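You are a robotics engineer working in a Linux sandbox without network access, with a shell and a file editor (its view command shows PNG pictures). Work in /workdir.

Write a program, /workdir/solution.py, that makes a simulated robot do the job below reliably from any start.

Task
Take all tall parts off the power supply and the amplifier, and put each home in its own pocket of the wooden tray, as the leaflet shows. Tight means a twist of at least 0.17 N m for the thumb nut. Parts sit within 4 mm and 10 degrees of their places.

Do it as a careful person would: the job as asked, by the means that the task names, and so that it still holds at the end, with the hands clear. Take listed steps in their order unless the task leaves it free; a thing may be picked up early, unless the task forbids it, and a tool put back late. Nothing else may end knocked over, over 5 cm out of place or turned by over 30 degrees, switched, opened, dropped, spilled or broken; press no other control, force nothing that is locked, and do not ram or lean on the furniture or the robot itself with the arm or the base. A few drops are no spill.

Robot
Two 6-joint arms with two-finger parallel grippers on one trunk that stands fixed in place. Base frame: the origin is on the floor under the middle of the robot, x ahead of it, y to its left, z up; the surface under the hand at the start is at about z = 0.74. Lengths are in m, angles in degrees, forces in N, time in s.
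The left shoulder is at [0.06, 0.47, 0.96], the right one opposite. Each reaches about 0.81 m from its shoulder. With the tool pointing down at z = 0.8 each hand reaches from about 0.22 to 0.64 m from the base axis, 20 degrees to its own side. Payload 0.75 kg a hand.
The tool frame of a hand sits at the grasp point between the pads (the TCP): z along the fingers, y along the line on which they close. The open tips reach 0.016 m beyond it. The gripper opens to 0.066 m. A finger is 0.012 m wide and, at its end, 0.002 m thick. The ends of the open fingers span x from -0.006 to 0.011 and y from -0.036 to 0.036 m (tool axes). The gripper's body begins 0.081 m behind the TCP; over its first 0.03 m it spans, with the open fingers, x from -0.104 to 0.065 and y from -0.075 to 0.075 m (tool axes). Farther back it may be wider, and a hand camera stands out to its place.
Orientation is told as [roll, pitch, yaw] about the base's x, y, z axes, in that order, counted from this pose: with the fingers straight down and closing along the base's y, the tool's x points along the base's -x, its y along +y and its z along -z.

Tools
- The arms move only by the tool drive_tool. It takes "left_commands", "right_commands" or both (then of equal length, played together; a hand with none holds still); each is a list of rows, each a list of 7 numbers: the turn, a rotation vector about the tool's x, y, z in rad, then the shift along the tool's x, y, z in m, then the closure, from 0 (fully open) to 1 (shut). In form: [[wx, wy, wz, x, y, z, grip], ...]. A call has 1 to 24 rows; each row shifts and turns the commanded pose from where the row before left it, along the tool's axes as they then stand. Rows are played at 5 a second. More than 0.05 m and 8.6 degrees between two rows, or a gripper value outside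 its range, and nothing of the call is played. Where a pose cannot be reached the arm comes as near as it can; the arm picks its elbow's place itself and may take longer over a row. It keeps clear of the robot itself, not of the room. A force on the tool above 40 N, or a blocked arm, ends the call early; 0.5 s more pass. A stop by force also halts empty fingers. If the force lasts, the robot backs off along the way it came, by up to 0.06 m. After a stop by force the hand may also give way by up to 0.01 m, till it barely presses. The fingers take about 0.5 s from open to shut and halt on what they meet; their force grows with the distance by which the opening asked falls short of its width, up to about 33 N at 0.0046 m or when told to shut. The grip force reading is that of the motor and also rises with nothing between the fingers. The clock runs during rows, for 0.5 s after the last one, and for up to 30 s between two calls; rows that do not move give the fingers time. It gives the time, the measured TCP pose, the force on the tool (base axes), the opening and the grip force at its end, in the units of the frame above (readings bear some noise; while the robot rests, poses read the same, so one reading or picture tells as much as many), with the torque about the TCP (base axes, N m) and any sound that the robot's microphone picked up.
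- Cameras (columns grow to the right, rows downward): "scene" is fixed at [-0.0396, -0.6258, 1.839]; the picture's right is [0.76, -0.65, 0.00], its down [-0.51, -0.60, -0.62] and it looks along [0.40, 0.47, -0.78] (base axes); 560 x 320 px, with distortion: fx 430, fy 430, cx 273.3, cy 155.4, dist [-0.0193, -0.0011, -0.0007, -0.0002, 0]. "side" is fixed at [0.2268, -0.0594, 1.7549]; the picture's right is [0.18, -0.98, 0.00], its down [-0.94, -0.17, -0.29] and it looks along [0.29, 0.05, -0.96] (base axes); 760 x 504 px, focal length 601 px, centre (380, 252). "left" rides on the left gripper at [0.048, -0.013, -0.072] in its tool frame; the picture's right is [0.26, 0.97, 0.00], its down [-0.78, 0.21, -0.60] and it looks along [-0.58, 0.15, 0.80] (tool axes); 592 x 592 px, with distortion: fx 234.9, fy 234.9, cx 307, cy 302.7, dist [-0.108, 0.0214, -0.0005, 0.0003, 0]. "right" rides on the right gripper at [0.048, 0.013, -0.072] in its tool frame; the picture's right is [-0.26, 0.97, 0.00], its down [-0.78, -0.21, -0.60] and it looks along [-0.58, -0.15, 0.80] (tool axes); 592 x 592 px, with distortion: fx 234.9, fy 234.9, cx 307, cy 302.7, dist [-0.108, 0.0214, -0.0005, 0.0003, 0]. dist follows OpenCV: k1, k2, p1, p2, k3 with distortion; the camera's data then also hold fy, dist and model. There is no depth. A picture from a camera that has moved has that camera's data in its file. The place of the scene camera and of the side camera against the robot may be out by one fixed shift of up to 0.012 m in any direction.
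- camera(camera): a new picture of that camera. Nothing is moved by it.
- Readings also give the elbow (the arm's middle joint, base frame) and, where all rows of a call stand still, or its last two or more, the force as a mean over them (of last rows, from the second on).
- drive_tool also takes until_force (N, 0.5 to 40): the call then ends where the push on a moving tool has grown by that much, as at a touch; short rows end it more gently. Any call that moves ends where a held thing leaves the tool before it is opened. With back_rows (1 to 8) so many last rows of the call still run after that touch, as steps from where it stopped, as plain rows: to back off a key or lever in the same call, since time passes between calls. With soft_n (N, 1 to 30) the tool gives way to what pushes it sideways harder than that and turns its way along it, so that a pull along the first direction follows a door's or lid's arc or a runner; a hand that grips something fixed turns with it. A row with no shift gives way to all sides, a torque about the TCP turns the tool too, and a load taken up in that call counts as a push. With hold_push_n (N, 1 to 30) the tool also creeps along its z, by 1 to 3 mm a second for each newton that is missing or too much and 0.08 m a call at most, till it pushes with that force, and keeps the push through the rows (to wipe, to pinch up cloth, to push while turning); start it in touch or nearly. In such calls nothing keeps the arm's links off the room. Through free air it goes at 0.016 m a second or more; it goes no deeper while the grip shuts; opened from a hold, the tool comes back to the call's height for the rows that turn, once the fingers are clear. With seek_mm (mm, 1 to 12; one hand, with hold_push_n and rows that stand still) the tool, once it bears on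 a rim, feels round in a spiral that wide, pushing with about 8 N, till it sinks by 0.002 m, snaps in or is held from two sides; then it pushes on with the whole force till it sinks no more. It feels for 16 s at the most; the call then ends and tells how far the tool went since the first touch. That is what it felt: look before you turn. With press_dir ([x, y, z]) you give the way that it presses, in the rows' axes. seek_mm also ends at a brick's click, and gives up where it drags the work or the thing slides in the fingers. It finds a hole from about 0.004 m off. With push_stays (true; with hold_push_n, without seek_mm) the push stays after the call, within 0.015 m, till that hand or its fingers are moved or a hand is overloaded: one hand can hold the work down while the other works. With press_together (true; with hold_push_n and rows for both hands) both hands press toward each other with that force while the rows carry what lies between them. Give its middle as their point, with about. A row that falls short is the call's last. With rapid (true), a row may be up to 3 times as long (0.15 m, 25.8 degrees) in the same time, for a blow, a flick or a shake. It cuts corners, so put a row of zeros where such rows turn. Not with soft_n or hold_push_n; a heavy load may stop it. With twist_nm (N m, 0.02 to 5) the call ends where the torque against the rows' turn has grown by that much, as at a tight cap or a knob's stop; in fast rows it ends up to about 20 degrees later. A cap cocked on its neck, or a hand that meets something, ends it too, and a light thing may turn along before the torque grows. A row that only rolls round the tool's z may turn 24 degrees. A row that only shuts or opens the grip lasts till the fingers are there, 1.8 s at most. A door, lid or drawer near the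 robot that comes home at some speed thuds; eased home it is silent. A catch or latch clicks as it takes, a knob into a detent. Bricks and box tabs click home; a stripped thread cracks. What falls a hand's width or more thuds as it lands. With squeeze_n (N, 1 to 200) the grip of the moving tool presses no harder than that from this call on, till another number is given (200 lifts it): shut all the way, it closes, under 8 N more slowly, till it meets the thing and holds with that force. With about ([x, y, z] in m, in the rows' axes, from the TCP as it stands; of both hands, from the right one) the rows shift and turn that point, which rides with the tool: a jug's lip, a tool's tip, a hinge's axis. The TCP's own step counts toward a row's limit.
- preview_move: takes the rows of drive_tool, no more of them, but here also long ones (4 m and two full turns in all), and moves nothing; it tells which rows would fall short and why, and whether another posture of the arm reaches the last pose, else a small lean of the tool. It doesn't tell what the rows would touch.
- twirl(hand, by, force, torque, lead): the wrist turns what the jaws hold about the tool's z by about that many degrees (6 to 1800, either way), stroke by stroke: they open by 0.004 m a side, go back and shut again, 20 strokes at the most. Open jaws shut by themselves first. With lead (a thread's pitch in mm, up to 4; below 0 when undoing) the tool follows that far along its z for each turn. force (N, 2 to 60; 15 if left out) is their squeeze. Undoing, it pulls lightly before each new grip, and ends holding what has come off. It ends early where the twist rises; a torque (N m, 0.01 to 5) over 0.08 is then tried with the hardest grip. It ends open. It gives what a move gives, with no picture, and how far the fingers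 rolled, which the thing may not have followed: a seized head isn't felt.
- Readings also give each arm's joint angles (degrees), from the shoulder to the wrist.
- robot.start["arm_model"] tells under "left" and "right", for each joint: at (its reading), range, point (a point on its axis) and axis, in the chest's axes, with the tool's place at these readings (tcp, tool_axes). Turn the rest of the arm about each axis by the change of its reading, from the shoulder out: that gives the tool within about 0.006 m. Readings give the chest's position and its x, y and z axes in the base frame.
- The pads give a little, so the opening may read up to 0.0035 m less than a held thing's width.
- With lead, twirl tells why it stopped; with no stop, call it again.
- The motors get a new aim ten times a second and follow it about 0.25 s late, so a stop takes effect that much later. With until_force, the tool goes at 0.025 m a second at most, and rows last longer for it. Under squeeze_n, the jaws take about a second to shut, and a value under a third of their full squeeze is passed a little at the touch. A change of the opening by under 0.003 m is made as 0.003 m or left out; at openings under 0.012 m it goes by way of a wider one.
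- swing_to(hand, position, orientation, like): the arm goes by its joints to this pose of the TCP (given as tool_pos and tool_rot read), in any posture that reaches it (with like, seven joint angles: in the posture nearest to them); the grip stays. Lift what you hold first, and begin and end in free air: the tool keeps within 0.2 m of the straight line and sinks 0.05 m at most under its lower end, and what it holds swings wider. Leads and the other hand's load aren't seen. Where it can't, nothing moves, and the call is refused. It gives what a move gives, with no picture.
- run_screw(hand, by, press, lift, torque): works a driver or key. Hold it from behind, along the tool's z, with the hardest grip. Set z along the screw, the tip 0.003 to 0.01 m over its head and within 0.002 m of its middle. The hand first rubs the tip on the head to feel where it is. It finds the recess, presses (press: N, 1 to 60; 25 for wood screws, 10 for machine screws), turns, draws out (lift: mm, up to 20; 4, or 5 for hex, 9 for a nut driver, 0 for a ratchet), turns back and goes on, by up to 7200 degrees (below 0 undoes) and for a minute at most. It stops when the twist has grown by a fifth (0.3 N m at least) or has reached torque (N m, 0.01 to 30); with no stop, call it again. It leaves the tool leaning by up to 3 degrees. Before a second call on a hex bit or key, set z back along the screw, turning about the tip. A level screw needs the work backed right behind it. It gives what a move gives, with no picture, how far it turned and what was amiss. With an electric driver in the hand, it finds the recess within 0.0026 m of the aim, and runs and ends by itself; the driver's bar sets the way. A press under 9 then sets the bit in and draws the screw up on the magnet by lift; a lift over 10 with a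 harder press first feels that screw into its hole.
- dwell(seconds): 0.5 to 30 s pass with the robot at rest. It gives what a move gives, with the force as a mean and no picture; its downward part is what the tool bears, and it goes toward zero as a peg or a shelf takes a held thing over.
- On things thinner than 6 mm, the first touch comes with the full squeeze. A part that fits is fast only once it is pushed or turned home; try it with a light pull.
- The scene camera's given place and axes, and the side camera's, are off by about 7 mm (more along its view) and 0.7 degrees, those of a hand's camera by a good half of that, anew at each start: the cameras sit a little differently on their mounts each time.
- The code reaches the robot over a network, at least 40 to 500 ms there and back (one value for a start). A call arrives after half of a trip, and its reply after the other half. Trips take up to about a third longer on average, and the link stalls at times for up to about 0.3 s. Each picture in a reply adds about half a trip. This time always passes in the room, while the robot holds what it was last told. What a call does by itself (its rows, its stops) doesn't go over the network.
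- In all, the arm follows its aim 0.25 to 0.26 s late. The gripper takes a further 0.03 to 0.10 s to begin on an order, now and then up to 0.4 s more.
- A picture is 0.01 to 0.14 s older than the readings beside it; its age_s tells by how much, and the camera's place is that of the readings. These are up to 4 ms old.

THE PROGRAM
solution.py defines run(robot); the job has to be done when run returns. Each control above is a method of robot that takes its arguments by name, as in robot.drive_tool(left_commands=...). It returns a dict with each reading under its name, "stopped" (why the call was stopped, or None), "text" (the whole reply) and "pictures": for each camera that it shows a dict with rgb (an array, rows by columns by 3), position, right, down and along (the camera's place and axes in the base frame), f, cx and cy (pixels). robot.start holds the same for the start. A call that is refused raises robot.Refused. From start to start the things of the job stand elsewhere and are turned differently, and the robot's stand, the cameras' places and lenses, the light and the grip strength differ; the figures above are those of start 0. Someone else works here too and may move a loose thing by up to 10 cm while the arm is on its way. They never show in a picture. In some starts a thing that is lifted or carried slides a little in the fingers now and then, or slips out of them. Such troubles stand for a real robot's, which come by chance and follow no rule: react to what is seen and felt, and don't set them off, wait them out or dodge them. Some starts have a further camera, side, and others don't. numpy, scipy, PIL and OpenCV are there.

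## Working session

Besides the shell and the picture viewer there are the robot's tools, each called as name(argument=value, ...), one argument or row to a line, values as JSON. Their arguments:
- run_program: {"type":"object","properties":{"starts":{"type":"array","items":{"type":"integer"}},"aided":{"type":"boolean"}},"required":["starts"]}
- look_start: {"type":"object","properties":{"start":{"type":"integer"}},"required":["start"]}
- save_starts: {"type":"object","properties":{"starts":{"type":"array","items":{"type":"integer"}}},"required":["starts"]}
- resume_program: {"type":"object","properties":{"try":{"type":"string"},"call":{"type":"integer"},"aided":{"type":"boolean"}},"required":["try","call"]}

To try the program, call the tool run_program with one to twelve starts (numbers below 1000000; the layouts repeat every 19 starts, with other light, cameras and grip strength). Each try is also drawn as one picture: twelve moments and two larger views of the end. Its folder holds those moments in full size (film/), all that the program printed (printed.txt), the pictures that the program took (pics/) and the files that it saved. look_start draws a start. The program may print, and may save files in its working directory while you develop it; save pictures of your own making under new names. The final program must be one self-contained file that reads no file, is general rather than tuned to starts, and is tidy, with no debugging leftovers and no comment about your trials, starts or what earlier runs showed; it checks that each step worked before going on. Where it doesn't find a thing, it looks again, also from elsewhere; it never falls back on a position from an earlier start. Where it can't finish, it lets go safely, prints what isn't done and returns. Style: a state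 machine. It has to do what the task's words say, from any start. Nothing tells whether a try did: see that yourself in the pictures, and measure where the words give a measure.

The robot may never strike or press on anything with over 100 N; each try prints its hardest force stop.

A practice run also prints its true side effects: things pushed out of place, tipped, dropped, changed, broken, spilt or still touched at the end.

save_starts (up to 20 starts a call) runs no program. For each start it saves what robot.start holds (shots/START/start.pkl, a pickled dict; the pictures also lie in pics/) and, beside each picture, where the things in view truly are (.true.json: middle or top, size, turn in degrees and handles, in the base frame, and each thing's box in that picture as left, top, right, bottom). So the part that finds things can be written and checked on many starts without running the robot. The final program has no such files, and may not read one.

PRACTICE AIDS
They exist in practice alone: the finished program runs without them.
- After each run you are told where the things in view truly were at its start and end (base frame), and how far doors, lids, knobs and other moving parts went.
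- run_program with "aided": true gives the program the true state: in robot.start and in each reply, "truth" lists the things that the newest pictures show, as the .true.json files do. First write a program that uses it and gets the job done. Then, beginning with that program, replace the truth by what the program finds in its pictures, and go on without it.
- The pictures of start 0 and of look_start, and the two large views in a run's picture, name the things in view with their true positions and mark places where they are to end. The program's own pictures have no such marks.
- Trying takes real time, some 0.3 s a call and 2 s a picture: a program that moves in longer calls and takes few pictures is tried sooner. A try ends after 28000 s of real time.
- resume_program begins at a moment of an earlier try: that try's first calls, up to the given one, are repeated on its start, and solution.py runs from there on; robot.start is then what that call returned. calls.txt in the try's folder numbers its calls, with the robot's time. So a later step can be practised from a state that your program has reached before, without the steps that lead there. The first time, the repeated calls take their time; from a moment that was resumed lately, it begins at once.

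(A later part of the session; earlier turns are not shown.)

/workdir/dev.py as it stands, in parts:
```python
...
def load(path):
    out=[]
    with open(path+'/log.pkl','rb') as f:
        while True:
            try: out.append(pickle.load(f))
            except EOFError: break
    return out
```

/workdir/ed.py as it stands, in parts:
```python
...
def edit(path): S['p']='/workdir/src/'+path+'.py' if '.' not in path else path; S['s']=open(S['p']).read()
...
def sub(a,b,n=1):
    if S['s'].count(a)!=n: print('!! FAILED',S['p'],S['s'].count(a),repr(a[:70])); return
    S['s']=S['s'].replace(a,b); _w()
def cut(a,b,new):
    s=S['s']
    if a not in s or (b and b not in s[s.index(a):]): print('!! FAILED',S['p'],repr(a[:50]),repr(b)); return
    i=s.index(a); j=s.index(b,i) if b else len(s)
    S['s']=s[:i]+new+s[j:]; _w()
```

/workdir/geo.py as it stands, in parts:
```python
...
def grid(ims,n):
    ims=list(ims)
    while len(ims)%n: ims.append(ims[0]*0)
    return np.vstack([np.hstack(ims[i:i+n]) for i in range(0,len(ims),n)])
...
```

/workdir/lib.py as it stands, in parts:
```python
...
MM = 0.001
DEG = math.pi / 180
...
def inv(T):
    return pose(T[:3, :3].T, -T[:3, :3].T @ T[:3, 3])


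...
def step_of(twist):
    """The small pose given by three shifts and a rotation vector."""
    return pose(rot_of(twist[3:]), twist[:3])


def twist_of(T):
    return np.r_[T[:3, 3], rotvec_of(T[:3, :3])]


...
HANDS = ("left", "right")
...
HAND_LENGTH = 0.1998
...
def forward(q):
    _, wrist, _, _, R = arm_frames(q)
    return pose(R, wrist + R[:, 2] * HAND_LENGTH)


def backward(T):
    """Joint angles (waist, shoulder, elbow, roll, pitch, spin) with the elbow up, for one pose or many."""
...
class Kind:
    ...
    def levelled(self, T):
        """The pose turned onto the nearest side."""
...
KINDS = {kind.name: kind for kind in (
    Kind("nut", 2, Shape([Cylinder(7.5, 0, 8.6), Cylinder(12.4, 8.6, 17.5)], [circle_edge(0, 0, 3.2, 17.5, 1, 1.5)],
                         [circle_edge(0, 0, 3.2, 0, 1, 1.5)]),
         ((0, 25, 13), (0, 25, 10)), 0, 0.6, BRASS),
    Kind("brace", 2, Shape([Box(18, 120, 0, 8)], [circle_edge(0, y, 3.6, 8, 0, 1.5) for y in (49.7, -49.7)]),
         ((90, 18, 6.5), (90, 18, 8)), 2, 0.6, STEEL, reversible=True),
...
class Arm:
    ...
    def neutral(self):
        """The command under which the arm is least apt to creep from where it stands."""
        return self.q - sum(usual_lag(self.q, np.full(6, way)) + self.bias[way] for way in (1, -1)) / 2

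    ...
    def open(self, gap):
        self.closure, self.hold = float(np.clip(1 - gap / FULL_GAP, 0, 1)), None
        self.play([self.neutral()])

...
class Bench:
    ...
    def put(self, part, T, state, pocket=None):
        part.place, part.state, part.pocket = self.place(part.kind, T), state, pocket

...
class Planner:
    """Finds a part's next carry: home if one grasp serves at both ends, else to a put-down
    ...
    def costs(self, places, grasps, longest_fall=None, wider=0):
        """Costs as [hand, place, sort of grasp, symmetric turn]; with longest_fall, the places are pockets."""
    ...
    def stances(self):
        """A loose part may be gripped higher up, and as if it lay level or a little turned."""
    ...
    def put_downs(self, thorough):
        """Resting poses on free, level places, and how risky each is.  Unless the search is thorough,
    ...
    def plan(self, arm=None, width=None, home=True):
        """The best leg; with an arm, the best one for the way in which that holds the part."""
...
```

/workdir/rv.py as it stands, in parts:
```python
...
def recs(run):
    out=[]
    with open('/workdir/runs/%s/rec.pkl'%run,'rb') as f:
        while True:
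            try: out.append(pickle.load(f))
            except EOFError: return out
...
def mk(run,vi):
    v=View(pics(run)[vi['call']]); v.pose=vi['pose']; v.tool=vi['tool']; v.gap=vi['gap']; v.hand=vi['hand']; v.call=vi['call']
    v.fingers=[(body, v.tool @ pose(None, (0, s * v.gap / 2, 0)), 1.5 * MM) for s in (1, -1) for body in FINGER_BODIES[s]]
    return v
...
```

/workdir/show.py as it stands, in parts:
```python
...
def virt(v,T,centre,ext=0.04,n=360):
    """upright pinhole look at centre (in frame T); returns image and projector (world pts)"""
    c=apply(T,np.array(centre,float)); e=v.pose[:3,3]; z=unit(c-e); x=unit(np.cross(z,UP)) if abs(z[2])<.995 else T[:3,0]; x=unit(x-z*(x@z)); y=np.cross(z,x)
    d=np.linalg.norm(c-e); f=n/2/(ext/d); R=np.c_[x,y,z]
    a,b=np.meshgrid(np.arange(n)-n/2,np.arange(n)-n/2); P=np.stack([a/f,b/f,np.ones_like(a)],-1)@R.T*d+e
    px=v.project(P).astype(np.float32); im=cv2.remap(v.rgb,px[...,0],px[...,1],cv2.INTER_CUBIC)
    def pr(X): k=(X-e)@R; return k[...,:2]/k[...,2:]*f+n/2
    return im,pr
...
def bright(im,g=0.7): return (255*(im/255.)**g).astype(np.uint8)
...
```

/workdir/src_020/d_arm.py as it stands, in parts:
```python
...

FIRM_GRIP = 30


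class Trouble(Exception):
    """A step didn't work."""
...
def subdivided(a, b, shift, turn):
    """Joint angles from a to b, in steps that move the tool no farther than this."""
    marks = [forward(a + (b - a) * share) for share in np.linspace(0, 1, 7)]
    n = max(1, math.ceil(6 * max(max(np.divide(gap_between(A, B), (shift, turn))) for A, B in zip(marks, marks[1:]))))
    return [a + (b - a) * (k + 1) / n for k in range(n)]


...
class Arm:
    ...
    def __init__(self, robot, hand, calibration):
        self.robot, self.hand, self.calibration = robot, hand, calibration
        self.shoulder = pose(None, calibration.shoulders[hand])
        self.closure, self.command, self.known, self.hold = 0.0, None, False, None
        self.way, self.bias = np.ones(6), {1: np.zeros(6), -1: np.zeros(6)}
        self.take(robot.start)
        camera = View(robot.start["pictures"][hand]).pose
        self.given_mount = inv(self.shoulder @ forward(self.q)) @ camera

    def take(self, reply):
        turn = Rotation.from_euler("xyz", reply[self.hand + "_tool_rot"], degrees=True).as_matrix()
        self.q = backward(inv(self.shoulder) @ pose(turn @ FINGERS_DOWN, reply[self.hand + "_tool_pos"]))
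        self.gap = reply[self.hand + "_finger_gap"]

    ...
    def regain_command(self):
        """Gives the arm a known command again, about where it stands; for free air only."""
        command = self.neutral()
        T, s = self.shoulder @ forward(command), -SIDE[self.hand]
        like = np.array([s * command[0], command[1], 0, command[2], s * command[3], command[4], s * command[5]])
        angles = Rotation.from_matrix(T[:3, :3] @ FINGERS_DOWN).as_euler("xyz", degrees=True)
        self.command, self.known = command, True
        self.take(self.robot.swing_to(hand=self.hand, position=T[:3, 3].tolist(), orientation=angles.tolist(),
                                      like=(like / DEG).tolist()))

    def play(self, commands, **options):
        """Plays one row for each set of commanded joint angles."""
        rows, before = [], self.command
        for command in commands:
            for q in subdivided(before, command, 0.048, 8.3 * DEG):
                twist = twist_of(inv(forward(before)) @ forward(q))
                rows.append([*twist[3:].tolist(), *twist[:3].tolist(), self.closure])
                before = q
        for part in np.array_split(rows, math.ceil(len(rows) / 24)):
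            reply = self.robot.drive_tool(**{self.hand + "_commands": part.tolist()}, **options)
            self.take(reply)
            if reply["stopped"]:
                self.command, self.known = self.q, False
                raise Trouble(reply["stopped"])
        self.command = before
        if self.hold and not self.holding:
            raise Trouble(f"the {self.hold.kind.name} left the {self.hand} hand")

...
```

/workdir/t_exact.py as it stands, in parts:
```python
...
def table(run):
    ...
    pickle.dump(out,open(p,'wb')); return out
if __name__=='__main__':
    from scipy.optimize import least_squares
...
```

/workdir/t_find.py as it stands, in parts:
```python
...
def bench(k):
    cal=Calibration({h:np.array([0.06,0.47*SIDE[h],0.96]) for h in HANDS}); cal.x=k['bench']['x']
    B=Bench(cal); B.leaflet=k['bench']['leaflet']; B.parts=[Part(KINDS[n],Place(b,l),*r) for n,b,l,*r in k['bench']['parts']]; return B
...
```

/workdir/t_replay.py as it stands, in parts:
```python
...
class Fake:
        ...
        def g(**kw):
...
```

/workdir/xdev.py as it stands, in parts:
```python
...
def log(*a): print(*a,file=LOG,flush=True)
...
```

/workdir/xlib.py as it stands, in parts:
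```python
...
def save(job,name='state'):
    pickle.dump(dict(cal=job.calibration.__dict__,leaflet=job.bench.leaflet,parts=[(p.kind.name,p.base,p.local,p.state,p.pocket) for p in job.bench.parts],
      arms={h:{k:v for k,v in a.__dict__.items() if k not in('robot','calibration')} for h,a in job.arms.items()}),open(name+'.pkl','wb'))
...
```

```bash
cd /workdir; python3 - <<'EOF'
import pickle,re,collections
for run in ('020_start110','020_start108','020_start113'):
    cnt=collections.Counter(); ex={}
    with open('runs/%s/log.pkl'%run,'rb') as f:
        while True:
            try: c,kw,r,n=pickle.load(f)
            except EOFError: break
            if c in('start','camera') or 'text' not in r: continue
            for line in r['text'].split('\n'):
                if not re.match(r'(t|left_\w+|right_\w+|left_joint angles|right_joint angles|chest \w+):',line):
                    k=re.sub(r'[-\d.]+','#',line)[:160]; cnt[k]+=1; ex.setdefault(k,[]).append(n)
    for k,v in cnt.most_common(): print(run,v,k,ex[k][:12])
EOF
cat > t_win.py <<'EOF'
from t_exact import *
tb=table(sys.argv[1]); h=sys.argv[2]
for k in tb:
    if k['hand']==h and not k['swing'] and len(k['path'])>9:
        q=backward(k['M']); dq=q-backward(k['M0']); Q=backward(k['path'])
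        if np.allclose(k['path'][-1],k['path'][-3],atol=2e-4) and abs(q[1]/DEG+30)<2:
            print(k['n'],((q-Q[-1])/DEG).round(2),(dq/DEG).round(0),'max reach',round(max(np.linalg.norm(T[:3,3]-T[:3,2]*HAND_LENGTH) for T in k['path']),4))
EOF
python3 t_win.py 020_start110 right
```

```text
020_start110 536 left_mean force: [#, #, #] [2, 4, 5, 7, 9, 11, 13, 15, 17, 19, 21, 23]
020_start110 536 right_mean force: [#, #, #] [2, 4, 5, 7, 9, 11, 13, 15, 17, 19, 21, 23]
020_start110 420 left joints allow a turn about the tool's z of: [#, #] [2, 5, 7, 9, 11, 13, 15, 17, 19, 21, 23, 43]
020_start110 357 right joints allow a turn about the tool's z of: [#, #] [4, 24, 26, 28, 30, 32, 34, 36, 38, 40, 42, 158]
020_start110 13 heard: pop [360, 383, 407, 451, 526, 572, 614, 662, 707, 753, 810, 837]
020_start110 2 stopped in row # (left hand): the held thing left the tool; the commanded pose is now the measured one [113, 453]
020_start108 442 left_mean force: [#, #, #] [2, 4, 5, 7, 9, 11, 13, 15, 17, 19, 21, 23]
020_start108 442 right_mean force: [#, #, #] [2, 4, 5, 7, 9, 11, 13, 15, 17, 19, 21, 23]
020_start108 413 left joints allow a turn about the tool's z of: [#, #] [2, 5, 7, 9, 11, 13, 15, 17, 19, 21, 23, 25]
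020_start108 217 right joints allow a turn about the tool's z of: [#, #] [4, 26, 28, 30, 32, 34, 36, 38, 40, 42, 44, 314]
020_start108 13 heard: pop [426, 474, 518, 540, 562, 590, 615, 638, 660, 683, 708, 732]
020_start108 1 stopped in row # (left hand): the held thing left the tool; the commanded pose is now the measured one [297]
020_start113 525 left_mean force: [#, #, #] [2, 4, 5, 7, 9, 11, 13, 15, 17, 19, 21, 23]
020_start113 525 right_mean force: [#, #, #] [2, 4, 5, 7, 9, 11, 13, 15, 17, 19, 21, 23]
020_start113 439 left joints allow a turn about the tool's z of: [#, #] [2, 5, 7, 9, 11, 13, 15, 17, 19, 21, 23, 43]
020_start113 330 right joints allow a turn about the tool's z of: [#, #] [4, 24, 26, 28, 30, 32, 34, 36, 38, 40, 42, 145]
020_start113 13 heard: pop [329, 349, 369, 416, 460, 505, 557, 607, 650, 693, 716, 774]
020_start113 1 stopped in row # (left hand): the held thing left the tool; the commanded pose is now the measured one [741]
4 [ 0.02  1.26 -0.41  0.26  0.42  0.11] [ -9. -39.  28. -12. -14. -24.] max reach 0.5009
42 [-0.26  1.08 -0.63  0.15  0.29 -0.04] [ 34. -54.  13.  -1.  18. -57.] max reach 0.4559
180 [-0.07  1.19 -0.4   0.05  0.18 -0.21] [  1. -84.  54. -11.  15.  20.] max reach 0.5647
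299 [-0.08  0.81 -0.78  0.27  0.53 -0.3 ] [ -2. -77.  40. -10.  23.  16.] max reach 0.5368
374 [-0.37  0.9  -0.24  0.37  0.27 -0.38] [  5. -82.  49. -12.   8.  25.] max reach 0.5541
397 [-0.03  1.48 -0.95 -0.24  0.59  0.1 ] [ 10. -75.  38. -13.  14.  45.] max reach 0.5303
442 [ 0.28  1.37 -0.78 -0.33  0.41  0.34] [ 17. -65.  17. -16.  35.  39.] max reach 0.4696
515 [ 0.18  1.68 -0.99 -0.23  0.62  0.09] [  5. -61.  10.  -5.  34. -11.] max reach 0.4462
563 [ 1.02  1.79 -1.1  -0.54  0.92  1.35] [  3. -68.  27. -13.  18.  -7.] max reach 0.5022
605 [ 0.    2.03 -0.76 -0.35  0.15  0.46] [ 11. -56.   4.  -6.  35.  -4.] max reach 0.4215
625 [ 0.17  2.06 -0.85 -0.05  0.24 -0.28] [-13. -75.  39. -13.  13.  62.] max reach 0.5304
675 [ 1.05  1.86 -0.82 -0.56  0.64  0.76] [-15. -84.  57. -13.   5.  30.] max reach 0.5687
720 [ 1.02  1.97 -1.18 -0.55  0.97  0.49] [-15. -84.  57. -13.   3.  30.] max reach 0.5698
768 [ 0.84  2.02 -0.91 -0.73  0.59  0.92] [-13. -88.  65.   3.  11. -28.] max reach 0.5818
825 [ 1.18  1.71 -0.9  -0.73  0.7   1.07] [ -4. -91.  69. -36.  17.  83.] max reach 0.5861
860 [ 0.47  2.03 -0.77 -0.55  0.2   0.39] [-14. -82.  49. -19.  39.  40.] max reach 0.5544
887 [ 0.9   1.85 -0.38 -0.86  0.23  0.89] [-16. -98.  89.  -2.  13.   3.] max reach 0.6037
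921 [ 0.86  1.71 -0.68 -0.75  0.26  0.9 ] [-23. -88.  60.  28.   3. -70.] max reach 0.575
963 [ 0.84  1.8  -0.96 -0.73  0.42  0.91] [-24. -87.  59.  28.   3. -70.] max reach 0.5732
981 [ 0.95  1.86 -0.84 -0.85  0.89  0.9 ] [ -2. -75.  44.  11.  -0. -83.] max reach 0.5428
1015 [ 1.15  2.32 -1.38 -0.86  0.76  1.14] [-23. -86.  58.  28.   3. -70.] max reach 0.5729
```

```bash
cd /workdir; cat > t_win.py <<'EOF'
from t_exact import *
for run in sys.argv[1:]:
  tb=table(run)
  for h in HANDS:
    E=[]
    for k in tb:
      if k['hand']==h and not k['swing'] and len(k['path'])>9:
        q=backward(k['M']); dq=q-backward(k['M0']); Q=backward(k['path'])
        if np.allclose(k['path'][-1],k['path'][-3],atol=2e-4) and abs(q[1]/DEG+30)<2.5 and dq[1]<-.5: E.append((k['seg'],k['n'],(q-Q[-1])/DEG))
    print(run[-3:],h[0],' '.join('%s%.1f'%('|' if i and E[i-1][0]!=e[0] else '',e[2][1]) for i,e in enumerate(E)))
EOF
python3 t_win.py 020_start1{06,07,08,10,11,13} 016_start4{0,2,3,6}; python3 - <<'EOF'
from t_exact import *
for k in table('020_start110'):
    if k['hand']=='right' and 395<k['n']<565:
        Q=backward(k['path'])/DEG; q=backward(k['M'])/DEG
        print(k['n'],len(Q)-1,'min',Q.min(0).round(0),'max',Q.max(0).round(0),'e',(q-Q[-1]).round(1),'gf',k['gf']) if len(Q)>7 else 0
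EOF
```

```text
106 l 1.0 1.2 1.7 1.1 |0.7 |1.3 1.4 1.2 0.9 1.0 0.6 1.3 1.1 1.0 1.0
106 r 1.5 1.3 1.4 1.6 1.1 1.6 1.7 1.0 1.2 1.4 1.0 1.2 1.0 1.6 1.1 1.3
107 l 1.2 0.8 1.5 1.1 |1.0 |1.0 1.1 1.0 1.1 0.8 0.9 0.6 1.1 1.1 1.3
107 r 1.2 1.1 1.3 1.1 1.4 1.3 1.3 1.4 1.2 1.2 1.7 1.3 1.1 1.4
108 l 0.9 1.4 1.4 1.1 |1.4 1.2 |1.3 0.5 |0.8 1.1 0.9 0.3 0.9 0.8 0.9 0.9 0.9 0.8
108 r 1.2 1.3 1.6 1.0 0.8 1.3 1.2 1.7 1.7 1.7 1.4 1.4 1.5
110 l 1.1 1.0 1.2 1.1 |0.9 |0.7 |0.9 0.8 0.9 1.1 |1.1 1.1 1.0 0.9 1.0 0.8 1.2 1.0 1.2 0.9 1.3 0.9 1.1 1.2 1.1 0.8
110 r 1.3 1.1 1.2 0.8 0.9 1.5 1.4 1.7 1.8 2.0 2.1 1.9 2.0 2.0 1.7 2.0 1.8 1.7 1.8 1.9 2.3
111 l 1.0 0.9 1.2 0.9 |1.4 |1.2 1.4 1.1 1.3 1.1 1.0 1.4 1.0 1.4 1.1
111 r 0.9 1.0 1.5 1.2 1.0 1.0 1.4 1.2 1.1 1.4 1.3 1.5 1.4
113 l 0.7 1.0 0.9 0.8 |1.0 |1.0 0.8 1.0 1.0 1.2 1.3 1.3 1.0 1.2 1.4 |1.2 0.8 0.9 1.1 1.0 1.0 1.3 1.1 1.0 0.8
113 r 1.2 1.1 1.0 1.2 0.8 1.4 1.4 0.9 0.9 1.4 1.1 1.0 1.1 1.6 1.4 1.8 1.9 2.5 1.6 2.2 1.7 1.9 2.0 2.4
t40 l 
t40 r 
t42 l 
t42 r 
t43 l 
t43 r 
t46 l 
t46 r 
397 18 min [ 34. -31.  69. -17.  64. -17.] max [ 44.  44. 108.  -5.  77.  28.] e [-0.   1.5 -1.  -0.2  0.6  0.1] gf 0.0
421 21 min [ 44. -31.  49. -17.  64.  -5.] max [ 57.  55. 108.  -3.  77.  28.] e [-0.4  0.6  0.2 -0.2  0.4  0.2] gf 0.1
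430 21 min [ 27.  31.  48.  -3.  43. -10.] max [57. 53. 90. -2. 67. -4.] e [ 0.1  0.3 -0.6 -0.6  0.4  0.8] gf 32.1
436 8 min [ 27.  38.  90.  -2.  38. -10.] max [ 27.  39.  90.  -2.  40. -10.] e [-0.3 -0.1  0.3 -0.1  0.5 -0.3] gf 32.6
439 8 min [ 27.  33.  89.  -2.  38. -11.] max [ 27.  38.  90.  -2.  43. -11.] e [-0.1  2.1  0.5  0.1  0.2 -0.3] gf 0.2
442 17 min [ 27. -31.  90. -17.  43. -11.] max [ 44.  34. 108.  -2.  77.  28.] e [ 0.3  1.4 -0.8 -0.3  0.4  0.3] gf 0.0
493 20 min [ 44. -31.  49. -17.  64.  -5.] max [ 57.  54. 108.  -3.  78.  28.] e [-0.3  1.5 -1.5 -0.4  2.  -0.1] gf 0.2
503 19 min [ 39.  25.  48. -13.  41.  -4.] max [57. 53. 98. -3. 67. 39.] e [ 0.1  0.3 -0.3 -0.4  0.8  0.5] gf 33.2
509 7 min [ 39.  34.  96. -12.  39.  38.] max [ 39.  35.  97. -12.  40.  39.] e [ 0.1 -0.2  0.5 -0.3  0.8  0.5] gf 32.2
512 8 min [ 39.  28.  96. -12.  39.  38.] max [ 39.  34.  97. -12.  44.  39.] e [-0.2  2.7  0.2 -0.1  0.2 -0.3] gf 0.0
515 16 min [ 39. -32.  96. -17.  44.  27.] max [ 43.  29. 108. -12.  77.  38.] e [ 0.2  1.7 -1.  -0.2  0.6  0.1] gf 0.1
542 20 min [ 43. -32.  56. -17.  70.  27.] max [ 58.  51. 108.  -4.  78.  58.] e [ 0.   0.9  0.5 -0.5  0.3 -0.1] gf 0.0
547 7 min [58. 51. 56. -4. 66. 58.] max [58. 54. 57. -4. 69. 58.] e [-0.2  1.1 -0.5 -0.3  0.5  0.1] gf 0.1
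551 16 min [41. 34. 54. -4. 58. 35.] max [58. 50. 80. -4. 75. 58.] e [-0.1  0.4 -0.1 -0.4  0.4  0.4] gf 32.9
557 7 min [41. 42. 80. -4. 54. 35.] max [41. 43. 80. -4. 56. 35.] e [-0.1  0.4 -0.4 -0.6  1.   0.5] gf 32.7
560 9 min [41. 35. 79. -4. 55. 36.] max [41. 41. 80. -4. 61. 36.] e [-0.1  2.9  0.5 -0.2 -0.   0. ] gf 0.0
563 17 min [ 41. -32.  79. -17.  60.  27.] max [ 43.  36. 107.  -5.  77.  36.] e [ 1.   1.8 -1.1 -0.5  0.9  1.4] gf 0.0
```

```bash
cd /workdir
cat > t_stuck.py <<'EOF'
from t_find import *
def stuck(run):
    k=[k for w,k in recs(run) if w=='hunt' and k['fit'] is not None and k['merit']>.75][-1]
    B=bench(k); part=B.parts[k['index']]; B.put(part,part.kind.levelled(k['fit']) if '113' in run else k['fit'],'loose'); return B,part
if __name__=='__main__':
  for run in sys.argv[1:]:
    B,part=stuck(run); t=time.time(); P=Planner(B,part); print(P.start.round(3))
    leg=P.plan(); print(run,leg.cost,time.time()-t)
    st=P.stances(); pick=np.concatenate([P.costs((P.start@s.offset)[None],P.grasps,wider=s.wider)+s.cost for s in st],1).min((1,3))
    lean=np.array([round(math.atan2(-g[0][2,0],-g[0][2,2])/DEG) for g in P.grasps.poses])
    for h in (0,1): print(' pick',HANDS[h],[(int(P.grasps.widths[i]*1e3),int(lean[i]),round(float(pick[h,i]),1)) for i in np.flatnonzero(np.isfinite(pick[h]))])
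    d=P.costs(P.homes,P.grasps,3.8*MM).min((1,3))
    for h in (0,1): print(' home',HANDS[h],[(int(P.grasps.widths[i]*1e3),int(lean[i]),round(float(d[h,i]),1)) for i in np.flatnonzero(np.isfinite(d[h]))])
    places,risks=P.put_downs(True); each=P.costs(places,P.grasps).min(3); up=places[:,2,2]>.5
    for nm,w in (('upright',up),('lying',~up)):
      for h in (0,1): e=each[h][w].min(0); print(' ',nm,w.sum(),HANDS[h],[(int(P.grasps.widths[i]*1e3),int(lean[i]),round(float(e[i]),1)) for i in np.flatnonzero(np.isfinite(e))]) if w.sum() else 0
EOF
python3 - <<'EOF'
from t_stuck import *
for run in ('020_start113','020_start110'):
    B,part=stuck(run); t=time.time(); P=Planner(B,part); print(P.start.round(3))
    leg=P.plan(); print(run,leg.cost,time.time()-t)
    st=P.stances(); pick=np.concatenate([P.costs((P.start@s.offset)[None],P.grasps,wider=s.wider)+s.cost for s in st],1).min((1,3))
    lean=np.array([round(math.atan2(-g[0][2,0],-g[0][2,2])/DEG) for g in P.grasps.poses])
    show=lambda c:' '.join('%d/%d:%.1f'%(P.grasps.widths[i]*1e3,lean[i],c[i]) for i in np.flatnonzero(np.isfinite(c)))
    for h in (0,1): print(' pick',HANDS[h],show(pick[h]))
    d=P.costs(P.homes,P.grasps,3.8*MM).min((1,3))
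    for h in (0,1): print(' home',HANDS[h],show(d[h]))
    places,risks=P.put_downs(True); each=P.costs(places,P.grasps).min(3); up=places[:,2,2]>.5
    for nm,w in (('upright',up),('lying',~up)):
        if w.sum(): print(' ',nm,w.sum(),show(each[0][w].min(0)))
EOF
```

```text
[[ 0.    -0.266  0.964  0.291]
 [ 0.     0.964  0.266  0.002]
 [-1.     0.     0.     0.749]
 [ 0.     0.     0.     1.   ]]
020_start113 inf 1.6763148307800293
 pick left 56/-140:3.0 56/-130:2.0 56/-120:1.3 56/-110:0.8 56/-100:0.5 56/-90:0.4 56/-80:0.5 56/-70:0.9 56/-60:2.7 56/60:4.0 56/70:0.7 56/80:0.4 56/90:0.3 56/100:0.5 56/110:0.8 56/120:1.4 56/130:2.2 56/140:3.2
 pick right 56/-140:3.2 56/-130:2.2 56/-120:1.4 56/-110:0.9 56/-100:0.6 56/-90:0.5 56/-80:0.6 56/-70:2.3 56/60:9.5 56/70:2.6 56/80:0.4 56/90:0.3 56/100:0.4 56/110:0.8 56/120:1.4 56/130:2.3 56/140:3.4
 home left 18/-40:3.0 18/-30:1.4 18/-20:0.8 18/-10:0.1 18/0:0.2 18/10:0.3 18/20:0.7 18/30:1.3 18/40:2.3 56/-40:2.4 56/-30:1.4 56/-20:0.9 56/-10:0.4 56/0:0.3 56/10:0.4 56/20:0.8 56/30:1.4 56/40:2.5
 home right 56/40:2.3
  upright 679 18/-50:2.5 18/-40:1.6 18/-30:0.9 18/-20:0.4 18/-10:0.1 18/0:0.0 18/10:0.1 18/20:0.4 18/30:0.9 18/40:1.7 18/50:2.8 56/-50:2.7 56/-40:1.8 56/-30:1.1 56/-20:0.6 56/-10:0.3 56/0:0.3 56/10:0.3 56/20:0.6 56/30:1.1 56/40:1.9 56/50:3.1
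[[-0.031  0.686 -0.727  0.452]
 [-0.029 -0.728 -0.685  0.09 ]
 [-0.999  0.     0.043  0.763]
 [ 0.     0.     0.     1.   ]]
020_start110 inf 0.09549927711486816
 pick left 
 pick right 
 home left 22/-50:3.8 22/-40:1.7 22/-30:1.0 22/-20:0.5 22/-10:0.2 22/0:0.0 22/10:0.1 22/20:0.4 22/30:1.1 22/40:1.9 22/50:2.8
 home right 22/-40:2.9 22/-30:2.5 22/30:2.1 22/40:2.5 22/50:4.1
  upright 98 22/-50:2.5 22/-40:1.6 22/-30:0.9 22/-20:0.4 22/-10:0.1 22/0:0.0 22/10:0.1 22/20:0.4 22/30:0.9 22/40:1.6 22/50:2.8
  lying 1085 22/-140:2.5 22/-130:1.6 22/-120:0.9 22/-110:0.4 22/-100:0.1 22/-90:0.0 22/-80:0.1 22/-70:0.4 22/-60:0.9 22/-50:1.8 22/-40:2.8 22/40:2.5 22/50:1.6 22/60:0.9 22/70:0.4 22/80:0.1 22/90:0.0 22/100:0.1 22/110:0.4 22/120:0.9 22/130:1.8 22/140:2.8
```

```bash
cd /workdir; cat show.py; python3 - <<'EOF'
from t_find import *
run='020_start113'; ims=[]
for w,k in recs(run):
    if w=='hunt' and k['views'] and k['views'][0]['call'] in (749,756):
        for vi in k['views']:
            v=mk(run,vi); im,pr=virt(v,k['fit'],KINDS['long block'].middle,0.045,420); ims.append(bright(im))
geo.save('rv',geo.grid(ims,3))
EOF
```

```text
from lib import *
import pickle, geo
def virt(v,T,centre,ext=0.04,n=360):
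    """upright pinhole look at centre (in frame T); returns image and projector (world pts)"""
    c=apply(T,np.array(centre,float)); e=v.pose[:3,3]; z=unit(c-e); x=unit(np.cross(z,UP)) if abs(z[2])<.995 else T[:3,0]; x=unit(x-z*(x@z)); y=np.cross(z,x)
    d=np.linalg.norm(c-e); f=n/2/(ext/d); R=np.c_[x,y,z]
    a,b=np.meshgrid(np.arange(n)-n/2,np.arange(n)-n/2); P=np.stack([a/f,b/f,np.ones_like(a)],-1)@R.T*d+e
    px=v.project(P).astype(np.float32); im=cv2.remap(v.rgb,px[...,0],px[...,1],cv2.INTER_CUBIC)
    def pr(X): k=(X-e)@R; return k[...,:2]/k[...,2:]*f+n/2
    return im,pr
def dots(im,px,col,r=1.0):
    for p in px:
        if np.abs(p).max()<3000: cv2.circle(im,(int(p[0]*16),int(p[1]*16)),int(r*16),col,-1,cv2.LINE_AA,4)
def bright(im,g=0.7): return (255*(im/255.)**g).astype(np.uint8)
_V=None
def views():
    global _V
    if _V is None: _V=pickle.load(open('/workdir/views.pkl','rb'))
    return _V
def seen_from(board,local,centre,k=6,need_own=True):
    """views in which a place on a board is well seen: [(view,T)]"""
    out=[]
    for d in views():
        if board in('supply','amplifier') and (BOARD_OF[d['hand']]!=board or (need_own and not d['own'])): continue
        v=View(d['pic']); v.pose=d['pose']; T=(d['marks'][board] if isinstance(board,str) else board(d))@local
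        v.fingers=[(b,d['tool']@pose(None,(0,s*FULL_GAP/2,0)),2*MM) for s in (1,-1) for b in FINGER_BODIES[s]]
        pts=apply(T,box_corners((-12,12),(-12,12),(-12,12))+centre)
        if not v.inside(v.project(pts)).all() or (apply(inv(v.pose),pts)[:,2]<.02).any(): continue
        if any(b.hides(apply(inv(p),v.pose[:3,3]),apply(inv(p),pts),m).any() for b,p,m in v.fingers): continue
        out.append((np.linalg.norm(apply(T,np.array(centre))-v.pose[:3,3]),v,T))
    out.sort(key=lambda x:x[0]); return [(v,T) for _,v,T in out[:k]]
def panel(board,local,shape,centre,ext,k=5,n=340):
    ims=[]
    for v,T in seen_from(board,local,centre,k):
        im,pr=virt(v,T,centre,ext,n); im=bright(im)
        if shape is not None: dots(im,pr(apply(T,v.visible(shape,T,[]).at)),(0,255,0))
        ims.append(im)
    while len(ims)<k: ims.append(np.zeros((n,n,3),np.uint8))
    return np.hstack(ims)
def at(x,y,z=0): return pose(None,np.array([x,y,z])*MM)
```

View /workdir/v/rv.png

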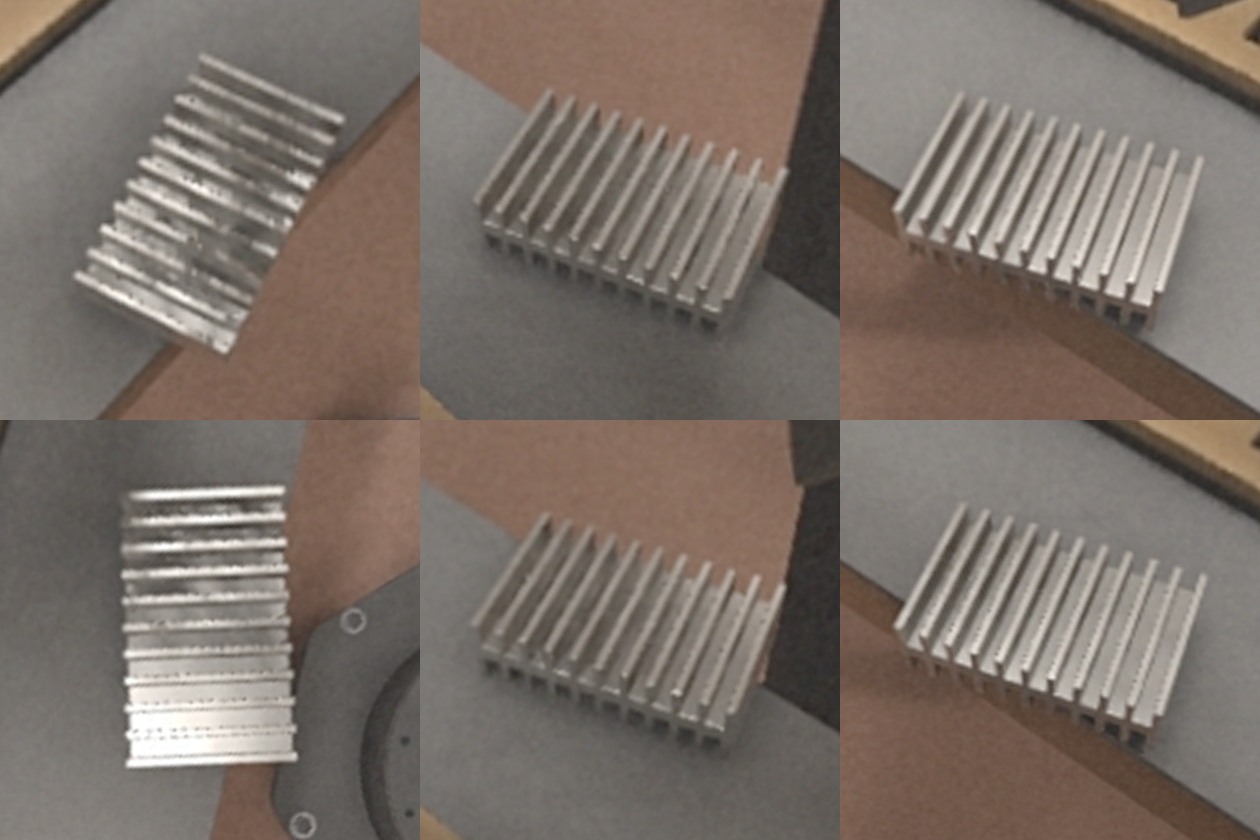

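```bash
cd /workdir; cat ed.py; python3 - <<'EOF'
from ed import *
edit('d_arm')
sub('''FIRM_GRIP = 30
''','''FIRM_GRIP = 30
ROW_DIGITS = 4
''')
sub('''        self.closure, self.command, self.known, self.hold = 0.0, None, False, None
''','''        self.closure, self.command, self.known, self.hold = 0.0, None, False, None
''')
sub('''        self.command, self.known = command, True
''','''        self.command, self.known = forward(command), True
''')
cut('''        """Plays one row for each set of commanded joint angles."""''','''        if self.hold and not self.holding:''','''        """Plays rows through these commanded joint angles.  The robot rounds each row, so each
        starts from where the rounded rows before it have left the command."""
        rows, before, T = [], backward(self.command), self.command
        for command in commands:
            for q in subdivided(before, command, 0.048, 8.3 * DEG):
                twist = twist_of(inv(T) @ forward(q)).round(ROW_DIGITS)
                rows.append([*twist[3:].tolist(), *twist[:3].tolist(), self.closure])
                before, T = q, T @ step_of(twist)
        for part in np.array_split(rows, math.ceil(len(rows) / 24)):
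            reply = self.robot.drive_tool(**{self.hand + "_commands": part.tolist()}, **options)
            self.take(reply)
            if reply["stopped"]:
                self.command, self.known = forward(self.q), False
                raise Trouble(reply["stopped"])
        self.command = T
''')
EOF
sed -n 60,135p src/d_arm.py
```

```text
"""tiny edit helper: edit(path); sub(a,b); cut(a,b,new); files are written at once"""
S={}
def edit(path): S['p']='/workdir/src/'+path+'.py' if '.' not in path else path; S['s']=open(S['p']).read()
def _w(): open(S['p'],'w').write(S['s'])
def sub(a,b,n=1):
    if S['s'].count(a)!=n: print('!! FAILED',S['p'],S['s'].count(a),repr(a[:70])); return
    S['s']=S['s'].replace(a,b); _w()
def cut(a,b,new):
    s=S['s']
    if a not in s or (b and b not in s[s.index(a):]): print('!! FAILED',S['p'],repr(a[:50]),repr(b)); return
    i=s.index(a); j=s.index(b,i) if b else len(s)
    S['s']=s[:i]+new+s[j:]; _w()

    def points(self, gap=None):
        """Points on the hand and on what it holds."""
        fingers = both_fingers(self.gap if gap is None else gap)
        load = [apply(inv(self.hold.grasp), self.hold.kind.cloud)] if self.hold else []
        return np.concatenate([fingers, BODY_POINTS] + load)

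    def joints(self, T):
        return self.calibration.joints(self.hand, T)

    def picture(self):
        view = View(self.robot.camera(camera=self.hand)["pictures"][self.hand])
        self.q = view.q = backward(inv(self.shoulder) @ view.pose @ inv(self.given_mount))
        view.hand, view.gap = self.hand, self.gap
        self.place_view(view)
        return view

    def place_view(self, view):
        view.tool = self.calibration.tool(self.hand, view.q)
        view.pose = view.tool @ self.calibration.mount(self.hand)
        view.fingers = [(body, view.tool @ pose(None, (0, s * view.gap / 2, 0)), 1.5 * MM)
                        for s in (1, -1) for body in FINGER_BODIES[s]]

    def lag(self, q):
        return usual_lag(q, self.way) + np.where(self.way > 0, self.bias[1], self.bias[-1])

    def neutral(self):
        """The command under which the arm is least apt to creep from where it stands."""
        return self.q - sum(usual_lag(self.q, np.full(6, way)) + self.bias[way] for way in (1, -1)) / 2

    def regain_command(self):
        """Gives the arm a known command again, about where it stands; for free air only."""
        command = self.neutral()
        T, s = self.shoulder @ forward(command), -SIDE[self.hand]
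        like = np.array([s * command[0], command[1], 0, command[2], s * command[3], command[4], s * command[5]])
        angles = Rotation.from_matrix(T[:3, :3] @ FINGERS_DOWN).as_euler("xyz", degrees=True)
        self.command, self.known = forward(command), True
        self.take(self.robot.swing_to(hand=self.hand, position=T[:3, 3].tolist(), orientation=angles.tolist(),
                                      like=(like / DEG).tolist()))

    def play(self, commands, **options):
        """Plays rows through these commanded joint angles.  The robot rounds each row, so each
        starts from where the rounded rows before it have left the command."""
        rows, before, T = [], backward(self.command), self.command
        for command in commands:
            for q in subdivided(before, command, 0.048, 8.3 * DEG):
                twist = twist_of(inv(T) @ forward(q)).round(ROW_DIGITS)
                rows.append([*twist[3:].tolist(), *twist[:3].tolist(), self.closure])
                before, T = q, T @ step_of(twist)
        for part in np.array_split(rows, math.ceil(len(rows) / 24)):
            reply = self.robot.drive_tool(**{self.hand + "_commands": part.tolist()}, **options)
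            self.take(reply)
            if reply["stopped"]:
                self.command, self.known = forward(self.q), False
                raise Trouble(reply["stopped"])
        self.command = T
        if self.hold and not self.holding:
            raise Trouble(f"the {self.hold.kind.name} left the {self.hand} hand")

    def follow(self, path, free=True):
        """Follows joint angles, commanding each joint as far ahead as its friction holds it back.
        In free air the lag that is left is learnt."""
        commands, command, reached, moved = [], self.command, self.q, np.zeros(6, bool)
        for q in path:
            moving = np.abs(q - reached) > self.AT_REST
            self.way = np.where(moving, np.sign(q - reached), self.way)
            if not commands:
                commands.append(np.where(moving, reached - self.lag(reached), command))
            command = np.where(moving, q - self.lag(q), command)
            reached, moved = np.where(moving, q, reached), moved | moving
            commands.append(command)
        self.play(commands + [command] * 2)
        if free:
            surprise = np.clip(self.q - self.command - self.lag(self.q), -0.6 * DEG, 0.6 * DEG)
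            for way in (1, -1):
                self.bias[way] += surprise * self.LEARNING * (moved & (self.way == way))
```

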